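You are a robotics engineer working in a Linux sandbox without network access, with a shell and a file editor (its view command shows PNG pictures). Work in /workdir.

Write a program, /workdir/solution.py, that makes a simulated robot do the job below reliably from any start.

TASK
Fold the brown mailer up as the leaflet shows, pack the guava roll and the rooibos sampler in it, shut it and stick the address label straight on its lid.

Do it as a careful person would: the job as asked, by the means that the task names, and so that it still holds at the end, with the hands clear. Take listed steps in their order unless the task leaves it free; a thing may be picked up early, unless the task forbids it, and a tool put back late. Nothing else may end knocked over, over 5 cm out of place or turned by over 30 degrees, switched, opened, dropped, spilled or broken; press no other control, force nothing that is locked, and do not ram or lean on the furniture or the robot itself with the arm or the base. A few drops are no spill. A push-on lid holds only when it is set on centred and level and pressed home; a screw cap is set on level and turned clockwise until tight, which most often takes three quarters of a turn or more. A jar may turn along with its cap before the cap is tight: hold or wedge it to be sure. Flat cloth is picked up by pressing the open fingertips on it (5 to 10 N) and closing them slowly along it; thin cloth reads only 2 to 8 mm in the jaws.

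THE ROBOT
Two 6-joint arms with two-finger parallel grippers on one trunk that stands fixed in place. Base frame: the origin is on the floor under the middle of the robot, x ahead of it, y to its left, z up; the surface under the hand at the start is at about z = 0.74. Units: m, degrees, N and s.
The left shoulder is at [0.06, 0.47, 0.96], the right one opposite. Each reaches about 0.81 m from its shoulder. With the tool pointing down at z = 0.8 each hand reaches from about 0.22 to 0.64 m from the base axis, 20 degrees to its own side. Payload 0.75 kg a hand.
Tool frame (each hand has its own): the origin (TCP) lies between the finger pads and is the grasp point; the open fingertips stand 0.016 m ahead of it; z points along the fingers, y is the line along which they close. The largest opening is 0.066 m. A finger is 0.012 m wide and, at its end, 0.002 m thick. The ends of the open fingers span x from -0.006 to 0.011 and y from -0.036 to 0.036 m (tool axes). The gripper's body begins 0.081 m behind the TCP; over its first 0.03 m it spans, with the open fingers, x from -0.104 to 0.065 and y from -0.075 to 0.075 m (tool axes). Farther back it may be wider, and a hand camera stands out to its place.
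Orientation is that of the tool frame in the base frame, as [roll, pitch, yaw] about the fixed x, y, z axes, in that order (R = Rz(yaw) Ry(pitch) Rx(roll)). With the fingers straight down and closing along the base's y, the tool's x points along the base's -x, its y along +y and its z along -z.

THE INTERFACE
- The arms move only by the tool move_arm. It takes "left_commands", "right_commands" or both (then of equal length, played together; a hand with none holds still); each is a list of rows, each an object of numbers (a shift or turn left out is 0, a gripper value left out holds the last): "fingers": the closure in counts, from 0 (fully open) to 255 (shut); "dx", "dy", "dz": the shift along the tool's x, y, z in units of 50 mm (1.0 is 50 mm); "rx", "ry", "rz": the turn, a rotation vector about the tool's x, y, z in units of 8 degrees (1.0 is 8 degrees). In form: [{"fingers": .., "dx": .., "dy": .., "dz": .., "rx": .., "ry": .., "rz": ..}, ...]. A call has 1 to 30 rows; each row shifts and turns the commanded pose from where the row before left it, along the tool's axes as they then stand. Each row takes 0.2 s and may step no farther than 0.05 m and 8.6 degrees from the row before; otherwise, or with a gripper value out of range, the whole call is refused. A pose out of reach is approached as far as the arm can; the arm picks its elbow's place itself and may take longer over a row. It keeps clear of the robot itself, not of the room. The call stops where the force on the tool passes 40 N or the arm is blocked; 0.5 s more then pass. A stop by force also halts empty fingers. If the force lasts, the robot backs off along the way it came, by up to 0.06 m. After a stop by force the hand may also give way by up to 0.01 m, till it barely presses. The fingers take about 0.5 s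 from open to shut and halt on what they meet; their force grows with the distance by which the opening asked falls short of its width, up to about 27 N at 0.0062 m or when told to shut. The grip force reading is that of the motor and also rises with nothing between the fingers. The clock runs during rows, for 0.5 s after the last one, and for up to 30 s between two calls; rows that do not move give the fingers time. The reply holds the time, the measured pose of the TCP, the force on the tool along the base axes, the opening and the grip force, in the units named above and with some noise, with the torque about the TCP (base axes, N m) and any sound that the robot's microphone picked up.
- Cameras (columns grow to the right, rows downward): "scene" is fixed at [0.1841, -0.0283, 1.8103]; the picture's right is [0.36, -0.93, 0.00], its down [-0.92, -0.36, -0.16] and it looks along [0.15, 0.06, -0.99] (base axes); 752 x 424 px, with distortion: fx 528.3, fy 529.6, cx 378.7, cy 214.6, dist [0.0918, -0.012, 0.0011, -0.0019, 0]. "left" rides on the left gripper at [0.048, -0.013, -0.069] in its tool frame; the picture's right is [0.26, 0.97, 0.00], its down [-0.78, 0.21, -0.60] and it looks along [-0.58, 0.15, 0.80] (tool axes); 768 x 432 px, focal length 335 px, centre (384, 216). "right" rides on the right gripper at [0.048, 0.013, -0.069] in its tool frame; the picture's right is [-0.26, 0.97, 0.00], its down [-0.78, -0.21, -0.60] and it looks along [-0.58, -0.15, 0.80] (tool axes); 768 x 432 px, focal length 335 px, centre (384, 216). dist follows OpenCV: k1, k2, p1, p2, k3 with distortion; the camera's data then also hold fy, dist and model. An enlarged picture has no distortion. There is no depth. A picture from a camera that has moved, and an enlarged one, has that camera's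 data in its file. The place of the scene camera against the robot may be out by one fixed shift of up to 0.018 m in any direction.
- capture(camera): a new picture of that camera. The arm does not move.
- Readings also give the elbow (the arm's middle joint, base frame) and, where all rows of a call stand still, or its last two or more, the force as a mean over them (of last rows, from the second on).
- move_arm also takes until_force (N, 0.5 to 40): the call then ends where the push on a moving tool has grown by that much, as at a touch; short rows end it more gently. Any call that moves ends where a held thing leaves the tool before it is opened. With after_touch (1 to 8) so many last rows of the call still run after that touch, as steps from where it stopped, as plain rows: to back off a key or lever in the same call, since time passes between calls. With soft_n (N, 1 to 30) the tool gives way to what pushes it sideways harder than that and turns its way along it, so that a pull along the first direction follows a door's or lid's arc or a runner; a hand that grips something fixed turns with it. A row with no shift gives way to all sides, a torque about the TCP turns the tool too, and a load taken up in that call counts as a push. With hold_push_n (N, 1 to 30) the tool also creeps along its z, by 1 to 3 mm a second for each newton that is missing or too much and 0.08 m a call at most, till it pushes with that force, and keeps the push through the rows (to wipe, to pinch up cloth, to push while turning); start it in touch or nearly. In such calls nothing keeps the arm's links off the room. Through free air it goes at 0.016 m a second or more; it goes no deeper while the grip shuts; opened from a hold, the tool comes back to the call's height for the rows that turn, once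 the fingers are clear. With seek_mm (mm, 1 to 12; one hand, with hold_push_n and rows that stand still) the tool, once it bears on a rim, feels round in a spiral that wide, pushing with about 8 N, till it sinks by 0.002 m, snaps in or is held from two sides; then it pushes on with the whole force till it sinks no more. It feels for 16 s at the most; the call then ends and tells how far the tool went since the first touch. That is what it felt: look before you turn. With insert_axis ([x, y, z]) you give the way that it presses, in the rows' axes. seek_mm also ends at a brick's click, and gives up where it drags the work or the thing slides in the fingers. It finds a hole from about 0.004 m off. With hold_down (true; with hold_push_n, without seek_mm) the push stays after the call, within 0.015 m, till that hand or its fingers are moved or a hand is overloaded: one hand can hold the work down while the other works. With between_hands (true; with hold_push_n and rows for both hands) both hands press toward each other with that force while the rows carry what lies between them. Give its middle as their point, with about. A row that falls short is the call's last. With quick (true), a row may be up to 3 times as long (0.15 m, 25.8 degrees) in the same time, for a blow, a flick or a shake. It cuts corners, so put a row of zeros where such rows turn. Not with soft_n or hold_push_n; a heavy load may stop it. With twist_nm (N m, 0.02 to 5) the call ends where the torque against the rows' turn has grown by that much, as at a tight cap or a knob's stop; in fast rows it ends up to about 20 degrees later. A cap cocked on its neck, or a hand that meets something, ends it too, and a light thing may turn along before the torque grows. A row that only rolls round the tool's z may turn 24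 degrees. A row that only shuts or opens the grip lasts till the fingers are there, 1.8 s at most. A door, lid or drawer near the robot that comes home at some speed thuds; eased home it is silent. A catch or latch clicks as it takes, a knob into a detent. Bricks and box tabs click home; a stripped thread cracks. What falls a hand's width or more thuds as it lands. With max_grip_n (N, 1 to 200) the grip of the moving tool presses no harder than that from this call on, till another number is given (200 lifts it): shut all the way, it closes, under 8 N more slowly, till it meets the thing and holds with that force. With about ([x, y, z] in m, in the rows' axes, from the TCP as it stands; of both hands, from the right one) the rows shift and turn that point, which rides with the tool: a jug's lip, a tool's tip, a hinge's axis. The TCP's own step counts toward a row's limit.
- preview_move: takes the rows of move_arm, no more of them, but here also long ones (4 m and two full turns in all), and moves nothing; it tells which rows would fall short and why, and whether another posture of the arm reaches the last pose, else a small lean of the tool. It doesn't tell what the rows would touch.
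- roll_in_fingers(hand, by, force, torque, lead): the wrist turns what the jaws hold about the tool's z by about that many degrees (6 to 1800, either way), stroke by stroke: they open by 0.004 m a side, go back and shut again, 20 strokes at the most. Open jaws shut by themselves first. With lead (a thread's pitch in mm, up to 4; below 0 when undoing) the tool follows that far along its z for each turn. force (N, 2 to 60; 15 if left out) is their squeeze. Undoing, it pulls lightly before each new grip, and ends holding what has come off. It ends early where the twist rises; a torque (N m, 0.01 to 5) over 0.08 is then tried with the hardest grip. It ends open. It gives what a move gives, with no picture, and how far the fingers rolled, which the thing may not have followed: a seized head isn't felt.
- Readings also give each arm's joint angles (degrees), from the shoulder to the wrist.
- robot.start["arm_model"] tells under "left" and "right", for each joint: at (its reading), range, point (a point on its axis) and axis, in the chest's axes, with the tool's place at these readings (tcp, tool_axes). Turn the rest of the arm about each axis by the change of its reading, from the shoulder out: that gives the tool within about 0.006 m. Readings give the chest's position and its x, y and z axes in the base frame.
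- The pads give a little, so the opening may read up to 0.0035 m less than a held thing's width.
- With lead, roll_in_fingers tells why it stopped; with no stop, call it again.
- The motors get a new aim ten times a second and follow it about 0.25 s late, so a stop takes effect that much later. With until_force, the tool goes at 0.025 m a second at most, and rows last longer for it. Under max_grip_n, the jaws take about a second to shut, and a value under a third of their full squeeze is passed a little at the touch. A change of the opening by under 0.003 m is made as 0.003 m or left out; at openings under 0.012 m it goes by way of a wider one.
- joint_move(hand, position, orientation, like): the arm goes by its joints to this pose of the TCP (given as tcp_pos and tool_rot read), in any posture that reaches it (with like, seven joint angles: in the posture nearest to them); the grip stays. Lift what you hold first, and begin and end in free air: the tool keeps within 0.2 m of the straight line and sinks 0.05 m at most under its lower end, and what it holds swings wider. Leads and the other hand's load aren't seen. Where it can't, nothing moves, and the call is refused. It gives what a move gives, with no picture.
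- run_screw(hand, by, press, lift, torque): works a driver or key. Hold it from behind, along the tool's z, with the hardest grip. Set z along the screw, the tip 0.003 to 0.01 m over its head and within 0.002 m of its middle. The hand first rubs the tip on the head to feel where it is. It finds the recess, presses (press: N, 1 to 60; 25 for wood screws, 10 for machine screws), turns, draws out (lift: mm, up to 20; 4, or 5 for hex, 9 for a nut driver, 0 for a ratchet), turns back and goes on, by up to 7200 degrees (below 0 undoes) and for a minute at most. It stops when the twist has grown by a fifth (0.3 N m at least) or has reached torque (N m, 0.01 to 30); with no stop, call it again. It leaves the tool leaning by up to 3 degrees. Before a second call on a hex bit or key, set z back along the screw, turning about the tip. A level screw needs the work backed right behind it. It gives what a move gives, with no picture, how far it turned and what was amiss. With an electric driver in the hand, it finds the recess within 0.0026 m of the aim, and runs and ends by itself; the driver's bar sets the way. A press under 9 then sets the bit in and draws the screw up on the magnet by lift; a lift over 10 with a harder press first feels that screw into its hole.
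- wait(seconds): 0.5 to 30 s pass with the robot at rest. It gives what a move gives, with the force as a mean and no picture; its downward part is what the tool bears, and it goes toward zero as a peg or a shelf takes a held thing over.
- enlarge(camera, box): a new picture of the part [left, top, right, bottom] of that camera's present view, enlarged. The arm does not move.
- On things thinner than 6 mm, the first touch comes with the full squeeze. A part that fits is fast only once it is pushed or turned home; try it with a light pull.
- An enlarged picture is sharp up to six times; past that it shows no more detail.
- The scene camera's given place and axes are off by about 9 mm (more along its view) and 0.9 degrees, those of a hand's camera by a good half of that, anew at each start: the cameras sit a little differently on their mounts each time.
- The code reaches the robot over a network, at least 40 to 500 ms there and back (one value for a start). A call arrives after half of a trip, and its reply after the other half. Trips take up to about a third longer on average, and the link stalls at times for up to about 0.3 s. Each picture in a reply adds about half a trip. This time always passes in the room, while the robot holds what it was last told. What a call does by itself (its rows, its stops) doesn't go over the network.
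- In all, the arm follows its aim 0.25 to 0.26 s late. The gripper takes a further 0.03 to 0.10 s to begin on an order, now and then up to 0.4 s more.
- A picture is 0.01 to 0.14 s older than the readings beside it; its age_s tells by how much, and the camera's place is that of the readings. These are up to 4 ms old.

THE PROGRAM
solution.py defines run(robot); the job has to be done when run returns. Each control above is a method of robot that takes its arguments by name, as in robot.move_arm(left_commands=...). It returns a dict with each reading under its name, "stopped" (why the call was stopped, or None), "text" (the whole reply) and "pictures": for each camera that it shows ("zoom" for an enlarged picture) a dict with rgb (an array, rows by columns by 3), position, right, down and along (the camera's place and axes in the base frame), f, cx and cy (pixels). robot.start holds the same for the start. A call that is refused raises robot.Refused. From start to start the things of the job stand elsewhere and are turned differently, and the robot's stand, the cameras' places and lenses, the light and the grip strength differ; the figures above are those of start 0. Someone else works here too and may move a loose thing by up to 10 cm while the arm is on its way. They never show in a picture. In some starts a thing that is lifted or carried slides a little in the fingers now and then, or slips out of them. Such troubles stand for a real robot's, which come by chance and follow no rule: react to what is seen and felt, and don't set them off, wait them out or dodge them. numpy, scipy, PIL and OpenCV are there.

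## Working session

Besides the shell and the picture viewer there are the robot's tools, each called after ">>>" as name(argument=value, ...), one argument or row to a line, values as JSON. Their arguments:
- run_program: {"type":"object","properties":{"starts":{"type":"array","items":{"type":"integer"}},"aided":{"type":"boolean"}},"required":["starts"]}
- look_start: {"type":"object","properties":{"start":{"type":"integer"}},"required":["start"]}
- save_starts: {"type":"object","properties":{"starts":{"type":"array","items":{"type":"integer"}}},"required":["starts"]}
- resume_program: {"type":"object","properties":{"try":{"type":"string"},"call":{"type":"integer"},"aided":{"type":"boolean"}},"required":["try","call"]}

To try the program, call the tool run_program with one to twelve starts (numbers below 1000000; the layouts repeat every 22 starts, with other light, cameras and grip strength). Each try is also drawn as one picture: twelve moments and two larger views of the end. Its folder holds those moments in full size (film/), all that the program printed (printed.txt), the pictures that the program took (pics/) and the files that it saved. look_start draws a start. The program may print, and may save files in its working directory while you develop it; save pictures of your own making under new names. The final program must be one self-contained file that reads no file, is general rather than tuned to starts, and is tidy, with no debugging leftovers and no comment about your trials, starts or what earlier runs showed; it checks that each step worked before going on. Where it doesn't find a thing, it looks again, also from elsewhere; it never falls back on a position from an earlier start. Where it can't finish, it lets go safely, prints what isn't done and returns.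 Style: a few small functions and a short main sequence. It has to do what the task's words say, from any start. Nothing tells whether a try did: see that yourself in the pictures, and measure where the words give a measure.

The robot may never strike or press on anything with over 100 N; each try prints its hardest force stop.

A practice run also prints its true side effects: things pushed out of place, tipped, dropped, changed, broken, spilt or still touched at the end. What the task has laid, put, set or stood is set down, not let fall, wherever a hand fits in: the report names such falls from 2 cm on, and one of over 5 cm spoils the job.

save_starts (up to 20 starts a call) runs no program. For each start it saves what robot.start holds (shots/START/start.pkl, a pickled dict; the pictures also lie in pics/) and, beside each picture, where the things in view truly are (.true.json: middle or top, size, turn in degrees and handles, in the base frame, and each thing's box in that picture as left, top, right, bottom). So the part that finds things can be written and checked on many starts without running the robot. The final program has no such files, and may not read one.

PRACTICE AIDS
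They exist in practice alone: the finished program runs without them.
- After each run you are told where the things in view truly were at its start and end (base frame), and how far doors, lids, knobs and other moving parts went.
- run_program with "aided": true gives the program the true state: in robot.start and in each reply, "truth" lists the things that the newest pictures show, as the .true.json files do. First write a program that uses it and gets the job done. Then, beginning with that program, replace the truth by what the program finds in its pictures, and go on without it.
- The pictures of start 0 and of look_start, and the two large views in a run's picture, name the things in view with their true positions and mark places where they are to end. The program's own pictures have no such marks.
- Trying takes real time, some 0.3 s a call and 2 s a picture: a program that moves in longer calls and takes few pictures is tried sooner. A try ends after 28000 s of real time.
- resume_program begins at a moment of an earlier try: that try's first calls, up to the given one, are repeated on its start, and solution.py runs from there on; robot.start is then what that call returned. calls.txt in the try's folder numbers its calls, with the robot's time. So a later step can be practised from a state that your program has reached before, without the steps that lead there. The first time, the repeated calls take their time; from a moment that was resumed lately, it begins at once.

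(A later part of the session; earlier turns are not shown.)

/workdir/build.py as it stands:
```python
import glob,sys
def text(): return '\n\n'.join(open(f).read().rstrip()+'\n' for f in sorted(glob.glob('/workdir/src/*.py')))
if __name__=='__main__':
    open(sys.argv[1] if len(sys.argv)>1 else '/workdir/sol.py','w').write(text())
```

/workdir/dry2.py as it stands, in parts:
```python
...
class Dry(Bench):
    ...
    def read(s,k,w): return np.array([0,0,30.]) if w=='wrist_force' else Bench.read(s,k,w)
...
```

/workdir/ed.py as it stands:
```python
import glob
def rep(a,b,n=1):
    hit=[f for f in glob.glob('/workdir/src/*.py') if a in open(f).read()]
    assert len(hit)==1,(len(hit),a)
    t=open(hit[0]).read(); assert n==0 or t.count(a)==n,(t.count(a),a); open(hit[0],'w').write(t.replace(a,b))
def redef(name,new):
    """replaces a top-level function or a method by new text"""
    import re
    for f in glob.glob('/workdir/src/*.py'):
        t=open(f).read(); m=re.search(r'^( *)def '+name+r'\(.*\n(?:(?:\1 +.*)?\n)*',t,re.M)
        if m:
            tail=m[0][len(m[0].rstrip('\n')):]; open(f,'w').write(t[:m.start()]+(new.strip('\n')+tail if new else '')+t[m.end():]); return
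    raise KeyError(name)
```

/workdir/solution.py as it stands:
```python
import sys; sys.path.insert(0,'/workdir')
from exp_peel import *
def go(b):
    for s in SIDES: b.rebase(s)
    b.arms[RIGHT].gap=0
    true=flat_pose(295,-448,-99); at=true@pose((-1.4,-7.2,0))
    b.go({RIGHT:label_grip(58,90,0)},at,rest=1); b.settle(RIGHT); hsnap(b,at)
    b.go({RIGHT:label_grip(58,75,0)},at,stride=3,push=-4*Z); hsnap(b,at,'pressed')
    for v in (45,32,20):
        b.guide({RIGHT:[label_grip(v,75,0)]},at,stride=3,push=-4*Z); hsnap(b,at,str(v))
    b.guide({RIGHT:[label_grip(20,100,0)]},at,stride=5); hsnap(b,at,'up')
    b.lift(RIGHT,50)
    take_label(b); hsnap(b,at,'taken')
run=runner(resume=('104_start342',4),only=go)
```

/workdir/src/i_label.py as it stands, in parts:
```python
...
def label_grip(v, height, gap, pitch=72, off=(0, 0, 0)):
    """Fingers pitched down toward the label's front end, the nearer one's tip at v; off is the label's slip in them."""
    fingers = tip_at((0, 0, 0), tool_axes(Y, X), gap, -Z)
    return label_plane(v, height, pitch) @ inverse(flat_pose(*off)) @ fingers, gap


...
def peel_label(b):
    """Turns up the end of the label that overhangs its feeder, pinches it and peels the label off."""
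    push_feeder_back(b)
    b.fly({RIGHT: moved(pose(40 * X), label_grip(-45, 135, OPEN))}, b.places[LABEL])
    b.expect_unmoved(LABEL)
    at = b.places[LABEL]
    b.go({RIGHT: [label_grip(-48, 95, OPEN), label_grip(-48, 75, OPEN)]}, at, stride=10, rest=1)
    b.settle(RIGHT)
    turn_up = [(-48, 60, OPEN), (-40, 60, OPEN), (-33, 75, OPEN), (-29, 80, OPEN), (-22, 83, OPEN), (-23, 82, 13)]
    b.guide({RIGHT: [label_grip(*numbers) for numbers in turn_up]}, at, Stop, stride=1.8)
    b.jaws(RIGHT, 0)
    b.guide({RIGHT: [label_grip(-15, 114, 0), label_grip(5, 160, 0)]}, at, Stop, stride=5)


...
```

```bash
cd /workdir && python - <<'E'
from ed import *
rep("""    turn_up = [(-48, 60, OPEN), (-40, 60, OPEN),""","""    b.go({RIGHT: label_grip(-48, 60, OPEN)}, at, stride=1.8, until_force=25)
    turn_up = [(-40, 60, OPEN),""")
E
cat src/g_folding.py
```

```text
# ---------------------------------------------------------------- folding the tray
# For each stage: the mailer's x, the y within the arms' reach, and the room (u, u, v, v) that it and the hands need.

FLAT_STAGE = (320, -60, 70, [(-220, 235, -60, 60), (-145, 145, -118, 118), (-200, 135, 160, 210)])
SIDE_STAGE = {LEFT: (422, -60, 70, [(-250, 222, -60, 80), (-145, 145, -118, 60)]),
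              RIGHT: (395, -40, 110, [(-100, 275, -80, 100)])}
PACKING_STAGE = (395, -35, 70, [(-140, 215, -60, 130), (-185, 255, 20, 90)])
FRONT_WALL, BACK_WALL, LEFT_WING = ("wall", FRONT), ("wall", BACK), ("wing", LEFT)


def any_angle(panel):
    return [{panel: angle} for angle in range(0, 121, 8)]


def arc(crease, out, angle, radius, under=0):
    """The point on, or so far under, a panel that lay flat along `out` and is raised by the angle."""
    return vec(*crease) + (out * cos(angle) + Z * sin(angle)) * radius + (out * sin(angle) - Z * cos(angle)) * under


def drag(b, goal, spots, lean):
    """Drags the mailer to that pose, with a fingertip of each hand on its spot."""
    hands = {s: AHEAD[:3, :3] @ inward(s, 10, lean) for s in SIDES}

    def on_spot(s, at, height=1):
        return tip_at(carry(at, spots[s] + height * Z), hands[s])

    b.swing({s: (on_spot(s, b.box, 110), 0) for s in SIDES})
    pushes = {s: b.press(s, spots[s], b.box[:3, :3].T @ hands[s], 12) for s in SIDES}
    b.move({s: [on_spot(s, between(b.box, goal, k / 4)) for k in (1, 2, 3, 4)] for s in SIDES}, push=pushes, stride=10)
    for _ in range(2):
        lag = {s: (carry(goal, spots[s]) - carry(b.where(s), TIP)) * (X + Y) for s in SIDES}
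        b.move({s: [pose(lag[s]) @ b.arms[s].goal] for s in SIDES}, push=pushes, stride=4)
    b.move({s: [pose(3 * Z) @ b.where(s), pose(90 * Z) @ b.where(s)] for s in SIDES})
    b.box = goal
    b.stand_by(*SIDES)


def square_up(b):
    goal = b.clear_place(*FLAT_STAGE)
    for _ in range(3):
        _, b.box = b.spot_blank()
        if apart(b.box, goal) < 14:
            return
        skew = wrap(yaw_of(b.box) + 90)
        drag(b, goal, {s: vec(s * 116, 84 if s * skew < 10 else 15, 3) for s in SIDES}, 16)
    raise Trouble("the mailer does not come along")


def wing_grip(wall, lid, wing, slant, out=25):
    """The left hand pinching the left wing, with back wall and lid at these slopes and the wing at this angle."""
    along, face = vec(0, cos(lid), sin(lid)), vec(0, -sin(lid), cos(lid))
    outward = face * sin(wing) - X * cos(wing)
    point = arc((-82.3, 56.6, 1.5), Y, wall, 59) + 70 * along + out * outward
    return tip_at(point, tool_axes(-outward * cos(slant) - along * sin(slant), along))


def raised_grip(wall, out=25):
    """The grip on the wing while the back wall is raised, with the wing bent to keep the hand clear."""
    stages = np.array([(12, 12, 38, 3), (30, 27, 27, 10), (60, 56, 6, 14), (75, 71, -4, 14), (120, 116, -4, 14),
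                       (137, 131, -8, 14), (152, 144, -8, 14)])
    return wing_grip(*(np.interp(wall, stages[:, 0], column) for column in stages.T), out)


def upright_grip(out):
    return wing_grip(86, 86, 6, 14, out)


def at_wing_edge(angle, radius, R):
    return tip_at(arc((-82.3, 182, 1.5), -X, angle, radius), R, OPEN, -X)


def rub_wing_up(b):
    def at(angle, radius):
        tilt = min(2 + 0.6 * angle, 28)
        return pose(-3 * Y) @ at_wing_edge(angle, radius, spin(X * (16 - 0.6 * tilt)) @ stacked_jaws(0, tilt, -Y))

    b.fly({LEFT: (pose(90 * Z) @ at(0, 62), OPEN)})
    b.rub_up(LEFT, at(0, 62), at(0, 38), [at(angle, 49) for angle in (0, 4, 12, 20, 30)], X)
    b.go({LEFT: [at(45, 38), at(60, 42), at(35, 68)]}, stride=8)
    b.lift(LEFT, 60)


def pinch_flat_wing(b):
    """Holds the lid down, rubs the left wing's edge up, gets a finger under it and pinches it."""
    R = stacked_jaws(6, 52, Y)
    b.fly({RIGHT: (tip_at((35, 185, 110), level_jaws(150, 40)), 0)})
    b.press(RIGHT, (35, 185, 4), level_jaws(150, 40), 18)
    b.angles.update({BACK_WALL: 0, "lid": 0})
    b.look()
    for _ in range(3):
        rub_wing_up(b)
        b.fly({LEFT: pose(70 * Z) @ at_wing_edge(15, 68, R)})
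        b.look(any_angle(LEFT_WING))
        if b.angles[LEFT_WING] > 8:
            break
    b.go({LEFT: [at_wing_edge(15, 68, R), at_wing_edge(7, 64, R)]})
    b.go({LEFT: [at_wing_edge(*place, R) for place in ((0, 60), (0, 42), (15, 40), (28, 36), (40, 26))]}, stride=5)
    b.go({LEFT: (wing_grip(0, 0, 45, -4), 0)}, stride=11, rest=2)
    b.expect_grip(LEFT, 1, 8, "the wing")
    b.lift(RIGHT, 50)


def pinch_raised_wing(b):
    wall, lid = b.angles[BACK_WALL], b.angles["lid"]
    grip = raised_grip(wall + lid / 2) if wall + lid < 60 else wing_grip(wall, wall + lid, 6, 14)
    b.fly({LEFT: (grip @ pose(-70 * Z), 50)})
    b.go({LEFT: grip}, stride=10)
    b.jaws(LEFT, 0)
    b.expect_grip(LEFT, 1, 8, "the wing")


def crease_front_wall(b):
    """Holds the front wall down and tips the rest up by the wing, which leaves the wall's edge off the table."""
    def tipped(angle, wing, slant):
        return turned_about(vec(0, -56.6, 1.5), X * angle) @ wing_grip(0, 0, wing, slant)

    b.fly({RIGHT: (tip_at((-10, -72, 50), level_jaws(-90, 7)), 0)})
    b.press(RIGHT, (-10, -72, 3), level_jaws(-90, 7), 21)
    b.go({LEFT: [tipped(*numbers) for numbers in ((8, 36, 0), (18, 20, 7), (30, 5, 10), (40, 0, 10), (50, 0, 10))]},
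         stride=15)
    b.wait(4)
    b.go({LEFT: [tipped(35, 3, 10), tipped(22, 20, 8)]})
    b.lift(RIGHT, 50)
    b.box = flat_pose(FLAT_STAGE[0] + 25, b.box[1, 3], -90)
    b.go({LEFT: [tipped(22, 20, 8), raised_grip(12)]}, stride=20)
    b.stand_by(RIGHT)
    b.angles.update({FRONT_WALL: 20, BACK_WALL: 10, "lid": 0, LEFT_WING: 38})


def crease_back_wall(b, out):
    """Holds the blank down and folds the back wall far over by the wing, which is pinched so far out."""
    b.fly({RIGHT: (tip_at((200, 0, 100), level_jaws(0, 0)), OPEN)})
    b.press(RIGHT, (200, 0, 3), level_jaws(0, 0), 27, OPEN)
    for wall in (90, 120):
        slopes = np.linspace(b.angles[BACK_WALL] + b.angles["lid"] / 2, wall, 6)[1:]
        b.go({LEFT: [raised_grip(slope, out) for slope in slopes]}, stride=15)
        b.angles.update({BACK_WALL: wall - 14, "lid": 10, LEFT_WING: -4})
        with suppress(Trouble):
            b.look()
    b.go({LEFT: [raised_grip(slope, out) for slope in (137, 152)]}, stride=15)
    b.wait(30)
    b.expect_grip(LEFT, 1, 8, "the wing")
    b.go({LEFT: [raised_grip(slope, out) for slope in (137, 120, 105)] + [upright_grip(out)]})
    b.lift(RIGHT, 110)
    b.stand_by(RIGHT)
    b.angles.update({BACK_WALL: 84, "lid": 0, LEFT_WING: 8})


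def carry_by_wing(b, out, place):
    b.go({LEFT: pose(15 * Z) @ upright_grip(out)})
    b.box = place
    b.go({LEFT: pose(15 * Z) @ upright_grip(out)}, stride=20)
    b.go({LEFT: upright_grip(out)}, stride=6, rest=2)
    b.let_go(LEFT)


def raise_back_wall(b):
    """Creases the front and back walls by the lid's wing; the back one springs back to about upright."""
    b.stand_by(*SIDES)
    b.look(any_angle(BACK_WALL))
    if b.angles[BACK_WALL] < 15 or FRONT_WALL not in b.angles:
        if apart(b.box, b.clear_place(*FLAT_STAGE)) > 45:
            square_up(b)
        pinch_flat_wing(b)
        crease_front_wall(b)
    else:
        pinch_raised_wing(b)
    b.look()
    on_wing = carry(inverse(b.box @ panel_poses(b.angles)[LEFT_WING]) @ b.where(LEFT), TIP)
    out = np.clip(-84 - on_wing[0], 22, 40)
    crease_back_wall(b, out)
    carry_by_wing(b, out, b.clear_place(*SIDE_STAGE[LEFT]))
    b.look(any_angle(BACK_WALL))
    if b.angles[BACK_WALL] < 65:
        raise Trouble("the back wall does not stand")


def raise_front_wall(b):
    """Gets a finger under the front wall and folds it far over."""
    def under(angle, radius, raised=0):
        return tip_at(arc((-52, -56.6, 1.5 + raised), -Y, angle, radius, 1.5), stacked_jaws(112, 33, X), OPEN, -Y)

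    b.look(any_angle(FRONT_WALL))
    b.fly({LEFT: (tip_at((-160, 10, 70), level_jaws(0, 45)), 0)})
    b.press(LEFT, (-104, 18, 3), level_jaws(0, 45), 27)
    b.look()
    b.fly({RIGHT: under(10, 66, 70)})
    b.go({RIGHT: under(8, 66)})
    b.go({RIGHT: under(7, 50)}, stride=6)
    b.go({RIGHT: [under(angle, 47) for angle in (30, 60, 90, 120, 140, 150)]}, stride=8)
    b.wait(30)
    b.go({RIGHT: [under(125, 48), under(100, 52), under(75, 56), under(70, 90)]}, stride=12)
    b.angles[FRONT_WALL] = 85
    b.stand_by(RIGHT)
    b.let_go(LEFT)
    b.look(any_angle(FRONT_WALL))
    if b.angles[FRONT_WALL] < 60:
        raise Trouble("the front wall does not stand")


def wall_grip(side, height=28, v=-18):
    return tip_at((side * 90, v, height), stacked_jaws(0, 0, Y))


def grip_wall(b, side):
    b.fly({side: (wall_grip(side, 95), 40)})
    b.go({side: wall_grip(side)})
    b.jaws(side, 0)
    b.expect_grip(side, 4, 14, "the side wall")


def shift(b, stage):
    """Carries the mailer by its left wall to a clear place for this stage."""
    b.look()
    goal = b.clear_place(*stage)
    grip_wall(b, LEFT)
    b.go({LEFT: wall_grip(LEFT, 36)})
    b.box = goal
    b.go({LEFT: wall_grip(LEFT, 36)}, stride=20, swing=4)
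    b.go({LEFT: wall_grip(LEFT)}, stride=4, rest=1)
    b.let_go(LEFT)
    b.look()
    if apart(b.box, goal) > 22:
        raise Trouble("the mailer did not come along")


def steady(b, side):
    """Holds the mailer down with one hand: by that side's wall once it stands, else by the floor."""
    if ("outer", side) in b.angles:
        grip_wall(b, side)
        b.go({side: wall_grip(side, 27)}, push=-8 * Z, rest=2)
    else:
        R = stacked_jaws(90 + 78 * side, 14, Y)
        b.fly({side: (tip_at((side * 85, -12, 90), R), 0)})
        b.press(side, (side * 60, -12, 3), R, 20)
    b.look()


EAR_SWEEP = {BACK: [(-20, -12, 48, 12), (20, -7, 50, 13), (55, 4, 52, 16), (90, 5, 52, 19), (125, 9, 52, 16),
                    (155, 14, 52, 12)],
             FRONT: [(-20, 12, 44, 11), (20, 12, 44, 12), (55, 12, 46, 16), (90, 8, 46, 19), (125, 0, 46, 16),
                     (155, -12, 48, 12)]}


def fold_ears(b, side):
    """Sweeps both ears of one side far in, low down where their walls do not yield."""
    def behind(end, angle, azimuth, tilt, height):
        offset = spin(-Z * side * end * angle) @ vec(side * 44, end * 5, 0)
        return tip_at(vec(side * 90, end * 57.5, height) + offset, inward(side, azimuth, tilt))

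    clear = tip_at((side * 165, 0, 80), inward(side, 5, 46))
    b.fly({side: (clear, 0)})
    for end in (BACK, FRONT):
        sweep = [behind(end, *numbers) for numbers in EAR_SWEEP[end]]
        b.go({side: [pose((side * 25, 0, 62)) @ sweep[0], sweep[0]]}, rest=1)
        b.settle(side)
        b.go({side: sweep[1:]}, stride=10)
        b.wait(8)
        b.go({side: [sweep[4], sweep[3], pose((side * 25, 0, 10)) @ sweep[3], clear]}, stride=15)
        b.angles["ear", side, end] = 92


def straighten_walls(b, side):
    """Pushes the back and front walls past upright, which makes up for what they have sunk."""
    R = inward(side, -15, 52)
    outside, behind, over = (tip_at((side * u, v, 124), R) for u, v in ((165, 105), (112, 105), (112, 48)))
    b.go({side: [outside, behind]})
    b.go({side: over}, stride=10)
    b.go({side: [behind, outside]})
    R = inward(side, 8, 24)
    outside, before, over = (tip_at((side * u, v, w), R) for u, v, w in ((140, -85, 80), (78, -80, 48), (78, -55, 48)))
    b.go({side: [outside, before]})
    b.go({side: over}, stride=6)
    b.go({side: [before, outside]})


def on_side(side, outer, inner, radius, tilt, sunk=0, leading=False):
    """A fingertip under the inner side wall, with the outer wall raised and the inner one bent by these angles."""
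    out = X * side
    top = arc(arc((side * 93.3, -8, 1.5 - sunk), out, outer, 59.1), out, outer + min(90, 0.7 * inner), 6.8)
    point = arc(top, out, outer + inner, radius, 1.5)
    gap = min(OPEN, (96 - side * point[0]) / cos(tilt)) if inner > 60 else OPEN
    return tip_at(point, stacked_jaws(90 + side * (90 - 0.6 * tilt), tilt, Y), gap, -out if leading else out), gap


def raise_side(b, side):
    """Rubs the side's edge up and folds the side upright."""
    def at(angle, radius):
        return on_side(side, angle, 0, radius, min(6 + angle / 4, 14))[0]

    b.fly({side: (at(35, 90), OPEN)})
    b.go({side: at(9, 71)})
    b.rub_up(side, at(0.3, 70), at(0.3, 45), [at(angle, 57) for angle in (0, 2, 8, 16)], -side * X)
    b.go({side: [at(25, 50), at(40, 49)]}, stride=7, push=-4 * side * b.box[:3, 0])
    b.go({side: [at(55, 48), at(70, 47), at(94, 44)]}, stride=10)
    b.wait(2)
    b.go({side: [at(60, 50), at(36, 64), at(40, 95)]}, stride=15)
    b.angles.update({("outer", side): 45, ("top", side): 5})
    b.look(any_angle(("outer", side)))


def rolled(side, outer):
    """A rolled side wall, which has sprung half open unless its outer wall is upright."""
    return {("outer", side): outer, ("top", side): 85 if outer > 80 else 53, ("inner", side): 95 if outer > 80 else 47}


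def straddle_side(b, side):
    """Pushes the raised side upright with one finger and bends its inner wall down over the ears with the other."""
    def at(*numbers):
        return on_side(side, *numbers, leading=True)

    def outside(u, w, gap=55):
        return tip_at((side * u, -8, w), stacked_jaws(90 + side * 70, 25, Y), gap, side * X), gap

    if ("inner", side) in b.angles:
        b.fly({side: outside(156, 100)})
        b.go({side: [outside(156, 28), outside(138, 37), outside(118, 47), outside(97, 50, OPEN)]}, stride=10)
    else:
        b.go({side: [moved(pose((side * 15, 0, height)), at(36, 0, 64, 14)) for height in (45, 0)]})
        bend = [(50, 0, 50, 15), (70, 0, 46, 20), (90, 0, 42, 25), (90, 30, 40, 25), (90, 60, 38, 25, 2)]
        b.go({side: [at(*numbers) for numbers in bend]}, stride=9)
    b.angles.update(rolled(side, 48))
    b.guide({side: [at(90, inner, 38, tilt, 5) for inner, tilt in ((90, 20), (115, 12), (140, 5))]}, stride=8)


def squeeze_side(b, side):
    """Squeezes the inner wall home, low down and rising so that its tabs clear the floor, and strokes it down."""
    def at(gap, height):
        return pose(-side * X * max(gap / 2 - 6, 0)) @ wall_grip(side, height, -8), gap

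    for rise in (2, 4, 6):
        b.guide({side: [at(36, 6)]}, stride=8)
        b.guide({side: [at(gap, 7 + k * rise) for k, gap in enumerate((26, 20, 12, 0))]}, stride=3, rest=1)
        if b.opening(side) < 12:
            break
    b.expect_grip(side, 5, 12, "the side wall squeezed shut")
    b.jaws(side, 0, max_grip_n=11)
    b.guide({side: [at(0, 6)]}, stride=3)
    for force, lean in ((14, 0), (21, 5)):
        if not b.clicks:
            leaning = moved(turned_about(vec(side * 90, 0, 35), -side * lean * Y), at(0, 6))
            b.guide({side: [leaning]}, push=-force * Z, swing=2, rest=2)
    b.move({side: [b.where(side)]}, push=-4 * Z)
    b.move({side: [(b.where(side), gap) for gap in (16, 30)]}, max_grip_n=200)
    b.angles.update(rolled(side, 90))
    b.lift(side, 85)


def lock_side(b, side, outcomes):
    """Presses across the top of a side wall till its tabs have clicked."""
    top, R = vec(side * 88, -8, 62), spin(X * 14) @ inward(side, 0, 0)
    b.fly({side: (tip_at(top + 45 * Z, R), 0)})
    for force in (22, 27):
        b.look(outcomes)
        if b.angles["outer", side] < 75:
            raise Trouble("the side has sprung open")
        b.press(side, top, R, force)
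        b.lift(side, 45)
        if b.clicks:
            return


def roll_side(b, side):
    """Folds the ears in, and the side up and over them, while the other hand holds the mailer."""
    outer = ("outer", side)

    def lies_flat():
        return b.angles.get(outer, 0) < 28 and ("inner", side) not in b.angles

    steady(b, -side)
    if outer not in b.angles:
        fold_ears(b, side)
    if ("outer", -side) not in b.angles:
        straighten_walls(b, side)
    for _ in range(4):
        if lies_flat():
            raise_side(b, side)
    if lies_flat():
        raise Trouble("the side does not come up")
    b.clicks = 0
    straddle_side(b, side)
    squeeze_side(b, side)
    b.stand_by(side)
    b.let_go(-side)


def fold_side(b, side):
    outer, outcomes = ("outer", side), [rolled(side, angle) for angle in (15, 32, 48, 64, 90)]
    b.look(outcomes if ("inner", side) in b.angles else any_angle(outer) if outer in b.angles else ())
    if b.angles.get(outer, 0) < 80:
        roll_side(b, side)
    lock_side(b, side, outcomes)
    b.stand_by(side)
    b.look(outcomes)
    if b.angles[outer] < 80 or not b.clicks:
        raise Trouble("its tabs do not hold")
```

```bash
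cd /workdir && cat src/h_packing.py
```

```text
# ---------------------------------------------------------------- packing and shutting

GUAVA = Thing("guava roll", LEFT, [(green_looks, block(125, 40, 0, 17))], range(0, 180, 6))
ROOIBOS = Thing("rooibos sampler", LEFT, [(red_looks, block(95, 46, 0, 18))], range(0, 180, 6))
PACK_GRIP = tip_at(6 * Z, tool_axes(-Z, -X))


def shove_pack(b, thing, way):
    """Pushes a pack along the table by the vector `way`, with the hand leaning ahead of its shut fingers."""
    at, ahead, across = b.places[thing], unit(way), np.cross(Z, way)
    edge = at[:3, 3] - ahead / np.max(2 * np.abs(ahead @ at[:3, :2]) / thing.size) + 9 * Z
    R = tool_axes(-Z * cos(28) - ahead * sin(28), across * (across @ (b.arms[LEFT].shoulder - edge)))
    behind, after, clear = (tip_at(point, R) for point in (edge - 23 * ahead, edge + way - 15 * ahead,
                                                           edge + way - 25 * ahead))
    b.swing({LEFT: (pose(110 * Z) @ behind, 0)})
    b.land(LEFT, behind)
    b.move({LEFT: [after]}, stride=4, rest=1)
    b.move({LEFT: [clear, pose(110 * Z) @ clear]})


def expect_pack(b, thing):
    b.expect_grip(LEFT, thing.size[1] - 7, thing.size[1] + 5, f"the {thing.name}")


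def pack_slip(b, thing):
    """How far the pack in the hand is seen to sit off its middle, lengthwise."""
    held, views, (looks, solids) = b.where(LEFT) @ inverse(PACK_GRIP), [b.hand_view(LEFT)], thing.parts[0]
    near = search(views, thing.parts, held, (42, 42), [0], 6)
    x, _, seen = fit(views, looks, lambda x: placed(near @ pose(x[:3], spin(Z * x[3])), solids), (20, 20, 6, 8))
    return carry(inverse(held) @ near, x[:3])[0] if seen > 0.75 else 0


def pick_up(b, thing):
    """Takes a pack by its long sides, looking at it again on the way down."""
    at = b.find(thing)
    if at[0, 3] < BODY_FRONT + 75:
        way = unit(X + at[:3, 1] * at[0, 1])
        shove_pack(b, thing, way / way[0] * (BODY_FRONT + 92 - at[0, 3]))
        at = b.find(thing)
    camera_side = at[:3, 0] * np.sign(at[:3, 0] @ (b.arms[LEFT].shoulder - at[:3, 3]))

    def over(back, height):
        along = b.places[thing][:3, 0] * np.sign(b.places[thing][:3, 0] @ camera_side)
        return tip_at(b.places[thing][:3, 3] + back * along + height * Z, tool_axes(-Z, along))

    for back, height in ((50, 120), (10, 45)):
        b.swing({LEFT: over(back, height)})
        b.expect_unmoved(thing)
    b.land(LEFT, over(0, 6))
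    b.jaws(LEFT, 0, max_grip_n=6)
    expect_pack(b, thing)
    if abs(pack_slip(b, thing)) > 14:
        raise Trouble(f"the {thing.name} is not held by its middle")


def folding_clearance(thing, at):
    """How far a pack at this pose stays out of the room that the folding needs."""
    return min(clearance(thing.rim(at), flat_pose(x, y, -90), room) for x, y, _, room in (FLAT_STAGE, SIDE_STAGE[LEFT]))


def bare_place(b, thing):
    """A pose for a pack out of the way of the folding, where the table is seen to be bare round it and the fingers."""
    at, cell = b.places[thing], 5
    grid = np.moveaxis(np.mgrid[0:750:cell, 0:650:cell, 0:1], 0, -1)
    bare = np.all(np.abs(carry(inverse(at), grid)[..., :2]) < thing.size / 2 + 12, -1)
    for view in (b.hand_view(LEFT), b.scene_view(table_half(LEFT), 760, 540)):
        bare |= view.sample(table_looks, view.project(grid), 0) > 0.5
    space = cell * distance_transform_edt(bare)

    def merit(place):
        taken = np.vstack([thing.rim(place), carry(place, [-45 * Y, 45 * Y])])
        free = map_coordinates(space, taken.T / cell, order=1).min()
        return min(folding_clearance(thing, place) + 10, free, 40) - apart(place, at) / 100

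    return max((flat_pose(x, y, yaw_of(at) + turn)
                for x, y, turn in product(range(280, 561, 14), range(160, 441, 14), range(-60, 61, 30))
                if np.linalg.norm(vec(x, y) - b.arms[LEFT].shoulder[:2]) < 565), key=merit)


def lay_aside(b, thing):
    place = bare_place(b, thing)
    pick_up(b, thing)
    turn = spin(Z * wrap(yaw_of(place) - yaw_of(b.places[thing]), 180))
    down = tip_at(place[:3, 3] + 6 * Z, turn @ b.arms[LEFT].goal[:3, :3])
    b.lift(LEFT, 70)
    b.move({LEFT: [pose(70 * Z) @ down]})
    b.land(LEFT, down)
    b.jaws(LEFT, OPEN, max_grip_n=200)
    b.lift(LEFT, 90)
    if folding_clearance(thing, b.find(thing)) < min(folding_clearance(thing, place) - 10, 0):
        raise Trouble(f"the {thing.name} is still in the way")


def in_tray(thing, v, level, tilt):
    """The left hand, leaning clear of the lid, with a pack down at this level, above the tray, and beside it."""
    down = turned_about(vec(0, v - thing.size[1] / 2, level), X * tilt) @ pose((1.5, v, level)) @ PACK_GRIP
    return down, *(pose((u, front, 90 - level)) @ down for u, front in ((0, -30), (-130, -45)))


def seen_in_tray(b, thing, v, level, tilt):
    _, above, beside = in_tray(thing, v, level, tilt)
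    b.go({LEFT: (between(above, beside, 0.35), OPEN)}, stride=15)
    seen = b.spot(thing, b.box @ pose(level * Z), (42, 30), least=0.3)
    b.go({LEFT: beside})
    b.stand_by(LEFT)
    return seen


def set_down(b, thing, down):
    b.go({LEFT: [pose((0, -14, 45)) @ down, pose((0, -3, 12)) @ down]}, stride=15, rest=1)
    b.settle(LEFT)
    b.go({LEFT: down}, stride=4)
    expect_pack(b, thing)
    b.jaws(LEFT, thing.size[1] + 9, max_grip_n=200)
    b.go({LEFT: pose((0, -8, 25)) @ down}, stride=15)


def pack(b, thing, *berth):
    """Lays a pack in the tray, unless it was lost on the way there and has landed in it."""
    down, above, beside = in_tray(thing, *berth)
    if thing not in b.places:
        b.look()
        b.fly({LEFT: beside})
        if seen_in_tray(b, thing, *berth):
            return
    pick_up(b, thing)
    del b.places[thing]
    b.lift(LEFT, 90)
    b.move({LEFT: [tip_at(carry(b.box, (-250, -20, 96)), b.arms[LEFT].goal[:3, :3])]})
    b.look()
    b.fly({LEFT: beside})
    b.go({LEFT: above}, rest=1)
    set_down(b, thing, pose(-X * np.clip(pack_slip(b, thing), -25, 25)) @ down)
    b.go({LEFT: above}, stride=15)
    if not seen_in_tray(b, thing, *berth):
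        raise Trouble(f"the {thing.name} is not in the mailer")


def lid_frame(lid):
    """The lid's crease, with z along the lid when it has come so far forward from upright."""
    return pose((0, 56.6, 60.5), spin(X * lid))


def at_lid(side, u, front, gap, yaw=0, lid=0):
    """A hand reaching in from the side, its front finger so far before the lid."""
    dip = np.interp(u, (45, 70, 150), (10, 30, 40))
    R = spin(Z * side * yaw) @ tool_axes(-side * X * cos(dip) - Z * sin(dip), Z)
    return lid_frame(lid) @ tip_at((side * u, -front, 68), R, gap, -Y), gap


def square_place(b):
    """The nearest place for the mailer at which both hands can work on its lid."""
    x, least, most, _ = PACKING_STAGE
    return flat_pose(x, np.clip(b.box[1, 3], least, most), -90)


def hold_lid(b):
    """Pinches the lid from the left, and turns the mailer square by it."""
    b.fly({LEFT: at_lid(LEFT, 165, 14, 34)})
    b.go({LEFT: at_lid(LEFT, 49, 14, 28)}, stride=15)
    b.jaws(LEFT, 0)
    b.expect_grip(LEFT, 1, 12, "the lid")
    b.box = square_place(b)
    b.go({LEFT: at_lid(LEFT, 49, 0, 0)}, stride=8, swing=2)
    b.look()


def fold_flap(b):
    """Folds the flap far down with the right hand, ahead by what the lid yields."""
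    def behind(angle, ahead, azimuth):
        return tip_at(arc((0, 56.6, 170), Y, 90 + angle, 43, -ahead), inward(RIGHT, azimuth, 48))

    start, end = behind(-20, -4, -15), behind(85, -4, 0)
    b.fly({RIGHT: (pose((30, 15, 40)) @ start, 0)})
    b.go({RIGHT: start})
    sweep = [(0, 20, -15), (25, 24, -12), (50, 22, -6), (80, 19, 0), (110, 18, 10), (138, 16, 20)]
    b.go({RIGHT: [behind(*numbers) for numbers in sweep]}, stride=10)
    b.wait(8)
    b.go({RIGHT: [behind(120, -4, 10), end, pose((150, 0, 15)) @ end]})
    b.angles["flap"] = 80
    b.look(any_angle("flap"))
    if b.angles["flap"] < 68:
        raise Trouble("the flap is not folded")


def lid_yield(b, side):
    """How far one side of the lid is seen to have come forward from its place."""
    pushed = copy(b)
    pushed.look([{("wing", side): 25}])
    hinge = carry(inverse(b.box) @ pushed.box @ panel_poses(pushed.angles)["lid"], (side * 82.3, 184, 1))
    return np.clip(56.6 - hinge[1], 0, 18)


def pinch_wing_flat(b, side):
    """Sweeps a wing round with the front finger, ahead by what the lid yields, and pinches it against the lid."""
    b.go({side: at_lid(side, 116, -18, 40, 15)})
    b.go({side: at_lid(side, 116, 22, 54, 15)}, stride=8)
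    ahead = 3 + 1.3 * lid_yield(b, side)
    sweep = [(105, 27 + ahead, OPEN, 11), (91, 34 + 0.8 * ahead, OPEN, 8), (79, 36 + 0.4 * ahead, 62, 5), (62, 34, 44),
             (50, 19, 24), (47, 2, 0)]
    b.go({side: [at_lid(side, *numbers) for numbers in sweep]}, stride=6, rest=1)
    b.expect_grip(side, 4, 12, "the wing folded against the lid")
    b.angles["wing", side] = 172


def fold_lid_edges(b):
    """Folds the flap and both wings, and creases the lid's hinge while the wings are held."""
    b.angles.update({("wing", s): min(b.angles.get(("wing", s), 0), 102) for s in SIDES})
    b.look()
    hold_lid(b)
    if b.angles.get("flap", 0) < 68:
        fold_flap(b)
    b.fly({RIGHT: at_lid(RIGHT, 160, -18, 40, 15)})
    pinch_wing_flat(b, RIGHT)
    b.jaws(LEFT, 28)
    b.go({LEFT: [at_lid(LEFT, 150, 14, 28), at_lid(LEFT, 150, -18, 40, 15)]})
    b.look()
    pinch_wing_flat(b, LEFT)
    b.go({s: [at_lid(s, 47, 0, 0, lid=lid) for lid in (15, 30, 45, 58)] for s in SIDES}, swing=4)
    b.wait(14)
    b.go({s: at_lid(s, 47, 0, 0, lid=28) for s in SIDES}, swing=4)
    ease = [(52, 22, 30), (58, 40, 50), (66, 54, OPEN), (100, 54, OPEN), (150, 50, OPEN)]
    b.go({s: [at_lid(s, *numbers, lid=28) for numbers in ease] for s in SIDES}, stride=10)
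    b.angles.update({"lid": 30, ("wing", LEFT): 102, ("wing", RIGHT): 102})
    b.stand_by(*SIDES)


def lid_gap(b, side):
    """The height of the dark gap that a hand's camera sees between the lid and the side wall."""
    view, seam = b.hand_view(side), np.moveaxis(np.mgrid[0:1, -45:-14:2, 50:90], 0, -1)[0] + side * 83 * X
    shades = np.median(view.sample(brightness, view.project(carry(b.box, seam))), 0)
    return np.sum(shades < 0.6 * np.percentile(shades, 75))


def lid_is_flush(b):
    b.look([{"lid": angle} for angle in range(0, 91, 3)])
    if b.angles["lid"] + b.angles[BACK_WALL] < 162:
        raise Trouble("the lid's flap is not tucked in")
    return min(lid_gap(b, side) for side in SIDES) < 4


def press_lid(b):
    R = inward(RIGHT, 0, 50)
    b.fly({RIGHT: (tip_at((110, -35, 120), R), 0)})
    b.press(RIGHT, (60, -35, 61), R, 12)


def leave_lid(b):
    b.move({RIGHT: [pose(7 * Z) @ b.arms[RIGHT].goal]}, stride=0.5)
    b.lift(RIGHT, 40)
    b.stand_by(RIGHT)


def seat_lid(b):
    """Presses the lid down again, each time for longer, till it stays flush with the walls."""
    for seconds in (5, 15, 30):
        if lid_is_flush(b):
            return
        press_lid(b)
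        b.wait(seconds)
        leave_lid(b)
    if not lid_is_flush(b):
        raise Trouble("the lid does not stay shut")


def shut_lid(b):
    """Straddles the fold between lid and flap, steers the flap in behind the front wall and presses the lid home."""
    def astride(lid, lean, gap):
        R = spin(X * (lid + lean - 90)) @ inward(RIGHT, 0, 35)
        return tip_at(carry(lid_frame(lid), (15, 1.5, 59.5)), R, gap, Y), gap

    b.look()
    b.fly({RIGHT: moved(pose((100, 10, 30)), astride(22, 35, OPEN))})
    b.go({RIGHT: [moved(pose((0, 15, 25)), astride(22, 35, OPEN)), astride(22, 35, OPEN)]}, rest=1)
    b.settle(RIGHT)
    tuck = [(32, 30, OPEN), (48, 29, 62), (53, 35, 48), (56, 38, 39), (65, 38, 39), (74, 38, 39), (78, 14, OPEN),
            (84, 6, OPEN), (91, 0, OPEN)]
    b.guide({RIGHT: [astride(*numbers) for numbers in tuck]}, stride=5, swing=4)
    b.go({RIGHT: astride(91, 0, OPEN)}, push=-15 * Z, rest=2)
    b.angles["lid"] = 90
    b.lift(RIGHT, 50)
    b.stand_by(RIGHT)
    seat_lid(b)
```

```bash
cd /workdir && export OMP_NUM_THREADS=1 && (time ST=14-14 timeout 500 python dry2.py 2>&1 | tail -25 | cut -c1-150); python build.py solution.py && python -c "import ast;ast.parse(open('solution.py').read())" && awk 'length>120' solution.py | wc -l && cp solution.py old/solution_built_110.py && cp -r src old/src_110 && wc -l solution.py
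```

```text
peel_label:1685>push_feeder_back:1674 R.f/plate=13@1
peel_label:1685>push_feeder_back:1678 R.f/plate=6@1x2
peel_label:1693>guide:784 R.f/feeder=5@4x22 R.f/plate=7@6x3
take_label:1706>peel_label:1691 R.f/feeder=5@4x22 R.f/plate=1@6x5
take_label:1706>peel_label:1689 R.f/plate=11@6x2
lay_label:1740>guide:784 R.rail/plate=10@7x22
lay_label:1742>stand_by:830 hands=13@4x22
stick_label:1753>lay_label:1739 hands=18@11x22
stick_label:1753>lay_label:1741 R.rail/plate=11@7x22
0
1815 solution.py
real	2m27.790s
user	4m30.927s
sys	0m0.344s
```

>>> run_program(
  starts=[347,342,355,356,357,358,359,360,361,362,363,364],
)

```text
start 347: the program ran to its end; ended at 1324 s after 598 calls; force stops 0; side effects: none; picture: runs/110_start347/film.png
truly, at the start (base frame, m): brown mailer middle [0.325, -0.055, 0.741], turned -121.0 degrees; guava roll middle [0.546, 0.155, 0.748], turned 113.0 degrees; brown mailer inside top [0.329, -0.057, 0.743], turned -121.0 degrees; rooibos sampler middle [0.43, 0.278, 0.749], turned -130.0 degrees; address label middle [0.299, -0.433, 0.815], turned -87.0 degrees; brown mailer left front ear middle [0.311, 0.087, 0.741], turned to -0.0 degrees (shut 90.0, open 0.0); brown mailer left outer wall middle [0.388, 0.051, 0.741], turned to -0.0 degrees (shut 90.0, open 0.0); brown mailer left wall top middle [0.405, 0.079, 0.741], turned to 0.0 degrees (shut 90.0, open 0.0); brown mailer left inner wall middle [0.421, 0.107, 0.741], turned to 0.0 degrees (shut 90.0, open 0.0); brown mailer front wall middle [0.252, -0.011, 0.741], turned to 0.0 degrees (shut 90.0, open 0.0); brown mailer left back ear middle [0.457, 0.001, 0.741], turned to 0.0 degrees (shut 90.0, open 0.0); brown mailer right back ear middle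 [0.339, -0.197, 0.741], turned to 0.0 degrees (shut 90.0, open 0.0); brown mailer right outer wall middle [0.262, -0.161, 0.741], turned to -0.0 degrees (shut 90.0, open 0.0); brown mailer back wall middle [0.399, -0.099, 0.741], turned to -0.0 degrees (shut 90.0, open 0.0); brown mailer right wall top middle [0.246, -0.189, 0.741], turned to 0.0 degrees (shut 90.0, open 0.0); brown mailer right inner wall middle [0.229, -0.217, 0.741], turned to 0.0 degrees (shut 90.0, open 0.0)
truly, at the end (base frame, m): brown mailer middle [0.42, 0.019, 0.741], turned -93.0 degrees; address label middle [0.418, 0.017, 0.8], turned -92.0 degrees; white plug middle [0.398, 0.379, 0.746], turned 169.0 degrees; brown mailer left wall top middle [0.424, 0.109, 0.801], turned to 83.8 degrees (shut 90.0, open 0.0); brown mailer right wall top middle [0.416, -0.071, 0.8], turned to 92.2 degrees (shut 90.0, open 0.0); brown mailer left outer wall middle [0.424, 0.113, 0.771], turned to 89.6 degrees (shut 90.0, open 0.0); brown mailer right outer wall middle [0.416, -0.074, 0.771], turned to 89.5 degrees (shut 90.0, open 0.0); brown mailer left inner wall middle [0.424, 0.105, 0.772], turned to 95.5 degrees (shut 90.0, open 0.0); brown mailer right inner wall middle [0.416, -0.067, 0.771], turned to 87.1 degrees (shut 90.0, open 0.0); brown mailer left lid wing middle [0.424, 0.096, 0.777], turned to 103.2 degrees (shut 90.0, open 0.0); brown mailer right lid wing middle [0.417, -0.058, 0.777], turned to 103.2 degrees (shut 90.0, open 0.0); blue plug middle [0.335, 0.421, 0.746], turned 169.0 degrees; label feeder middle [0.341, -0.431, 0.777], turned -87.0 degrees; brown mailer lid middle [0.421, 0.019, 0.798], turned to 91.5 degrees (shut 90.0, open 0.0); brown mailer front wall middle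 [0.363, 0.022, 0.771], turned to 89.5 degrees (shut 90.0, open 0.0); brown mailer tuck flap middle [0.366, 0.022, 0.77], turned to 88.1 degrees (shut 90.0, open 0.0)
truly, parts that move: brown mailer left front ear turns from 90 (shut) to 0 (open) degrees: -0 at the start, -17.3 to 152.9 on the way, 89.5 at the end; brown mailer left outer wall turns from 90 (shut) to 0 (open) degrees: -0 at the start, -0 to 90.5 on the way, 89.6 at the end; brown mailer left wall top turns from 90 (shut) to 0 (open) degrees: 0 at the start, 0 to 91.4 on the way, 83.8 at the end; brown mailer left inner wall turns from 90 (shut) to 0 (open) degrees: 0 at the start, 0 to 110.8 on the way, 95.5 at the end; brown mailer front wall turns from 90 (shut) to 0 (open) degrees: 0 at the start, 0 to 144.1 on the way, 89.5 at the end; brown mailer left back ear turns from 90 (shut) to 0 (open) degrees: 0 at the start, -9.3 to 156.7 on the way, 89.5 at the end; brown mailer right back ear turns from 90 (shut) to 0 (open) degrees: 0 at the start, -9.3 to 156.9 on the way, 89.5 at the end; brown mailer right outer wall turns from 90 (shut) to 0 (open) degrees: -0 at the start, -0 to 90.5 on the way, 89.5 at the end
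Trying to pack the guava roll: the guava roll has been moved
The mailer is folded, packed, shut and labelled.

start 342: the program ran to its end; ended at 1121 s after 588 calls; force stops 0; side effects: none; picture: runs/110_start342/film.png
truly, at the start (base frame, m): brown mailer middle [0.319, -0.14, 0.741], turned -121.0 degrees; guava roll middle [0.534, 0.146, 0.748], turned -96.0 degrees; brown mailer inside top [0.323, -0.142, 0.743], turned -121.0 degrees; rooibos sampler middle [0.353, 0.22, 0.749], turned -41.0 degrees; address label middle [0.295, -0.448, 0.815], turned -99.0 degrees; label feeder middle [0.336, -0.454, 0.777], turned -99.0 degrees; brown mailer right lid wing middle [0.414, -0.317, 0.741], turned to 0.0 degrees (shut 90.0, open 0.0); mailer leaflet middle [0.678, -0.385, 0.873], turned -103.0 degrees; brown mailer left front ear middle [0.305, 0.001, 0.741], turned to -0.0 degrees (shut 90.0, open 0.0); brown mailer tuck flap middle [0.535, -0.268, 0.741], turned to -0.0 degrees (shut 90.0, open 0.0); brown mailer lid middle [0.466, -0.227, 0.741], turned to -0.0 degrees (shut 90.0, open 0.0); brown mailer right back ear middle [0.334, -0.282, 0.741], turned to 0.0 degrees (shut 90.0, open 0.0); brown mailer left outer wall middle [0.382, -0.035, 0.741], turned to -0.0 degrees (shut 90.0, open 0.0); brown mailer left wall top middle [0.398, -0.006, 0.741], turned to 0.0 degrees (shut 90.0, open 0.0); brown mailer left inner wall middle [0.415, 0.022, 0.741], turned to 0.0 degrees (shut 90.0, open 0.0); brown mailer front wall middle [0.245, -0.097, 0.741], turned to 0.0 degrees (shut 90.0, open 0.0)
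truly, at the end (base frame, m): brown mailer middle [0.422, 0.017, 0.741], turned -91.0 degrees; address label middle [0.422, 0.018, 0.801], turned -92.0 degrees; brown mailer left wall top middle [0.423, 0.107, 0.801], turned to 88.4 degrees (shut 90.0, open 0.0); brown mailer right wall top middle [0.422, -0.073, 0.801], turned to 89.8 degrees (shut 90.0, open 0.0); brown mailer left outer wall middle [0.423, 0.111, 0.771], turned to 89.5 degrees (shut 90.0, open 0.0); brown mailer right outer wall middle [0.422, -0.076, 0.771], turned to 89.5 degrees (shut 90.0, open 0.0); brown mailer left inner wall middle [0.423, 0.104, 0.772], turned to 90.9 degrees (shut 90.0, open 0.0); brown mailer right inner wall middle [0.422, -0.069, 0.772], turned to 89.5 degrees (shut 90.0, open 0.0); brown mailer left lid wing middle [0.423, 0.094, 0.778], turned to 103.2 degrees (shut 90.0, open 0.0); brown mailer right lid wing middle [0.422, -0.06, 0.778], turned to 103.2 degrees (shut 90.0, open 0.0); white plug middle [0.383, 0.426, 0.746], turned 169.0 degrees; blue plug middle [0.32, 0.467, 0.746], turned 169.0 degrees; label feeder middle [0.336, -0.454, 0.777], turned -99.0 degrees; brown mailer lid middle [0.423, 0.017, 0.799], turned to 90.3 degrees (shut 90.0, open 0.0); brown mailer tuck flap middle [0.369, 0.018, 0.772], turned to 89.3 degrees (shut 90.0, open 0.0); brown mailer front wall middle [0.366, 0.018, 0.771], turned to 89.4 degrees (shut 90.0, open 0.0)
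truly, parts that move: brown mailer right lid wing turns from 90 (shut) to 0 (open) degrees: 0 at the start, -0.9 to 172 on the way, 103.2 at the end; brown mailer left front ear turns from 90 (shut) to 0 (open) degrees: -0 at the start, -13.9 to 152.8 on the way, 89.5 at the end; brown mailer tuck flap turns from 90 (shut) to 0 (open) degrees: -0 at the start, -0 to 137.3 on the way, 89.3 at the end; brown mailer lid turns from 90 (shut) to 0 (open) degrees: -0 at the start, -1.5 to 91.5 on the way, 90.3 at the end; brown mailer right back ear turns from 90 (shut) to 0 (open) degrees: 0 at the start, -7.8 to 155.9 on the way, 89.5 at the end; brown mailer left outer wall turns from 90 (shut) to 0 (open) degrees: -0 at the start, -0 to 90.8 on the way, 89.5 at the end; brown mailer left wall top turns from 90 (shut) to 0 (open) degrees: 0 at the start, 0 to 92.3 on the way, 88.4 at the end; brown mailer left inner wall turns from 90 (shut) to 0 (open) degrees: 0 at the start, 0 to 110.1 on the way, 90.9 at the end
The mailer is folded, packed, shut and labelled.

start 355: the program ran to its end; ended at 1245 s after 550 calls; force stops 0; side effects: none; picture: runs/110_start355/film.png
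truly, at the start (base frame, m): brown mailer middle [0.323, 0.003, 0.741], turned -118.0 degrees; guava roll middle [0.346, 0.362, 0.748], turned 141.0 degrees; brown mailer inside top [0.326, 0.001, 0.743], turned -118.0 degrees; rooibos sampler middle [0.474, 0.282, 0.749], turned 98.0 degrees; address label middle [0.339, -0.384, 0.815], turned -103.0 degrees; brown mailer left inner wall middle [0.412, 0.169, 0.741], turned to 0.0 degrees (shut 90.0, open 0.0); brown mailer left wall top middle [0.397, 0.14, 0.741], turned to 0.0 degrees (shut 90.0, open 0.0); brown mailer right back ear middle [0.343, -0.138, 0.741], turned to 0.0 degrees (shut 90.0, open 0.0); brown mailer left outer wall middle [0.381, 0.111, 0.741], turned to -0.0 degrees (shut 90.0, open 0.0); brown mailer right outer wall middle [0.265, -0.105, 0.741], turned to -0.0 degrees (shut 90.0, open 0.0); brown mailer right wall top middle [0.249, -0.134, 0.741], turned to 0.0 degrees (shut 90.0, open 0.0); brown mailer back wall middle [0.399, -0.038, 0.741], turned to -0.0 degrees (shut 90.0, open 0.0); brown mailer left front ear middle [0.303, 0.144, 0.741], turned to -0.0 degrees (shut 90.0, open 0.0); brown mailer right lid wing middle [0.425, -0.17, 0.741], turned to 0.0 degrees (shut 90.0, open 0.0); brown mailer right inner wall middle [0.234, -0.163, 0.741], turned to 0.0 degrees (shut 90.0, open 0.0); brown mailer left back ear middle [0.452, 0.064, 0.741], turned to 0.0 degrees (shut 90.0, open 0.0)
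truly, at the end (base frame, m): brown mailer middle [0.416, 0.022, 0.741], turned -91.0 degrees; address label middle [0.417, 0.022, 0.8], turned -91.0 degrees; brown mailer left wall top middle [0.417, 0.113, 0.801], turned to 86.6 degrees (shut 90.0, open 0.0); brown mailer right wall top middle [0.415, -0.068, 0.8], turned to 90.6 degrees (shut 90.0, open 0.0); label feeder middle [0.38, -0.393, 0.777], turned -103.0 degrees; brown mailer left outer wall middle [0.417, 0.116, 0.771], turned to 89.5 degrees (shut 90.0, open 0.0); brown mailer left front ear middle [0.386, 0.113, 0.77], turned to 89.5 degrees (shut 90.0, open 0.0); brown mailer left inner wall middle [0.417, 0.109, 0.772], turned to 92.7 degrees (shut 90.0, open 0.0); brown mailer right outer wall middle [0.414, -0.071, 0.771], turned to 89.5 degrees (shut 90.0, open 0.0); brown mailer right front ear middle [0.383, -0.067, 0.77], turned to 89.5 degrees (shut 90.0, open 0.0); brown mailer left lid wing middle [0.418, 0.099, 0.777], turned to 103.2 degrees (shut 90.0, open 0.0); brown mailer right inner wall middle [0.415, -0.064, 0.771], turned to 88.7 degrees (shut 90.0, open 0.0); brown mailer right lid wing middle [0.415, -0.055, 0.777], turned to 103.2 degrees (shut 90.0, open 0.0); brown mailer lid middle [0.417, 0.022, 0.798], turned to 91.5 degrees (shut 90.0, open 0.0); white plug middle [0.31, 0.482, 0.746], turned 178.0 degrees; brown mailer front wall middle [0.359, 0.023, 0.771], turned to 89.5 degrees (shut 90.0, open 0.0)
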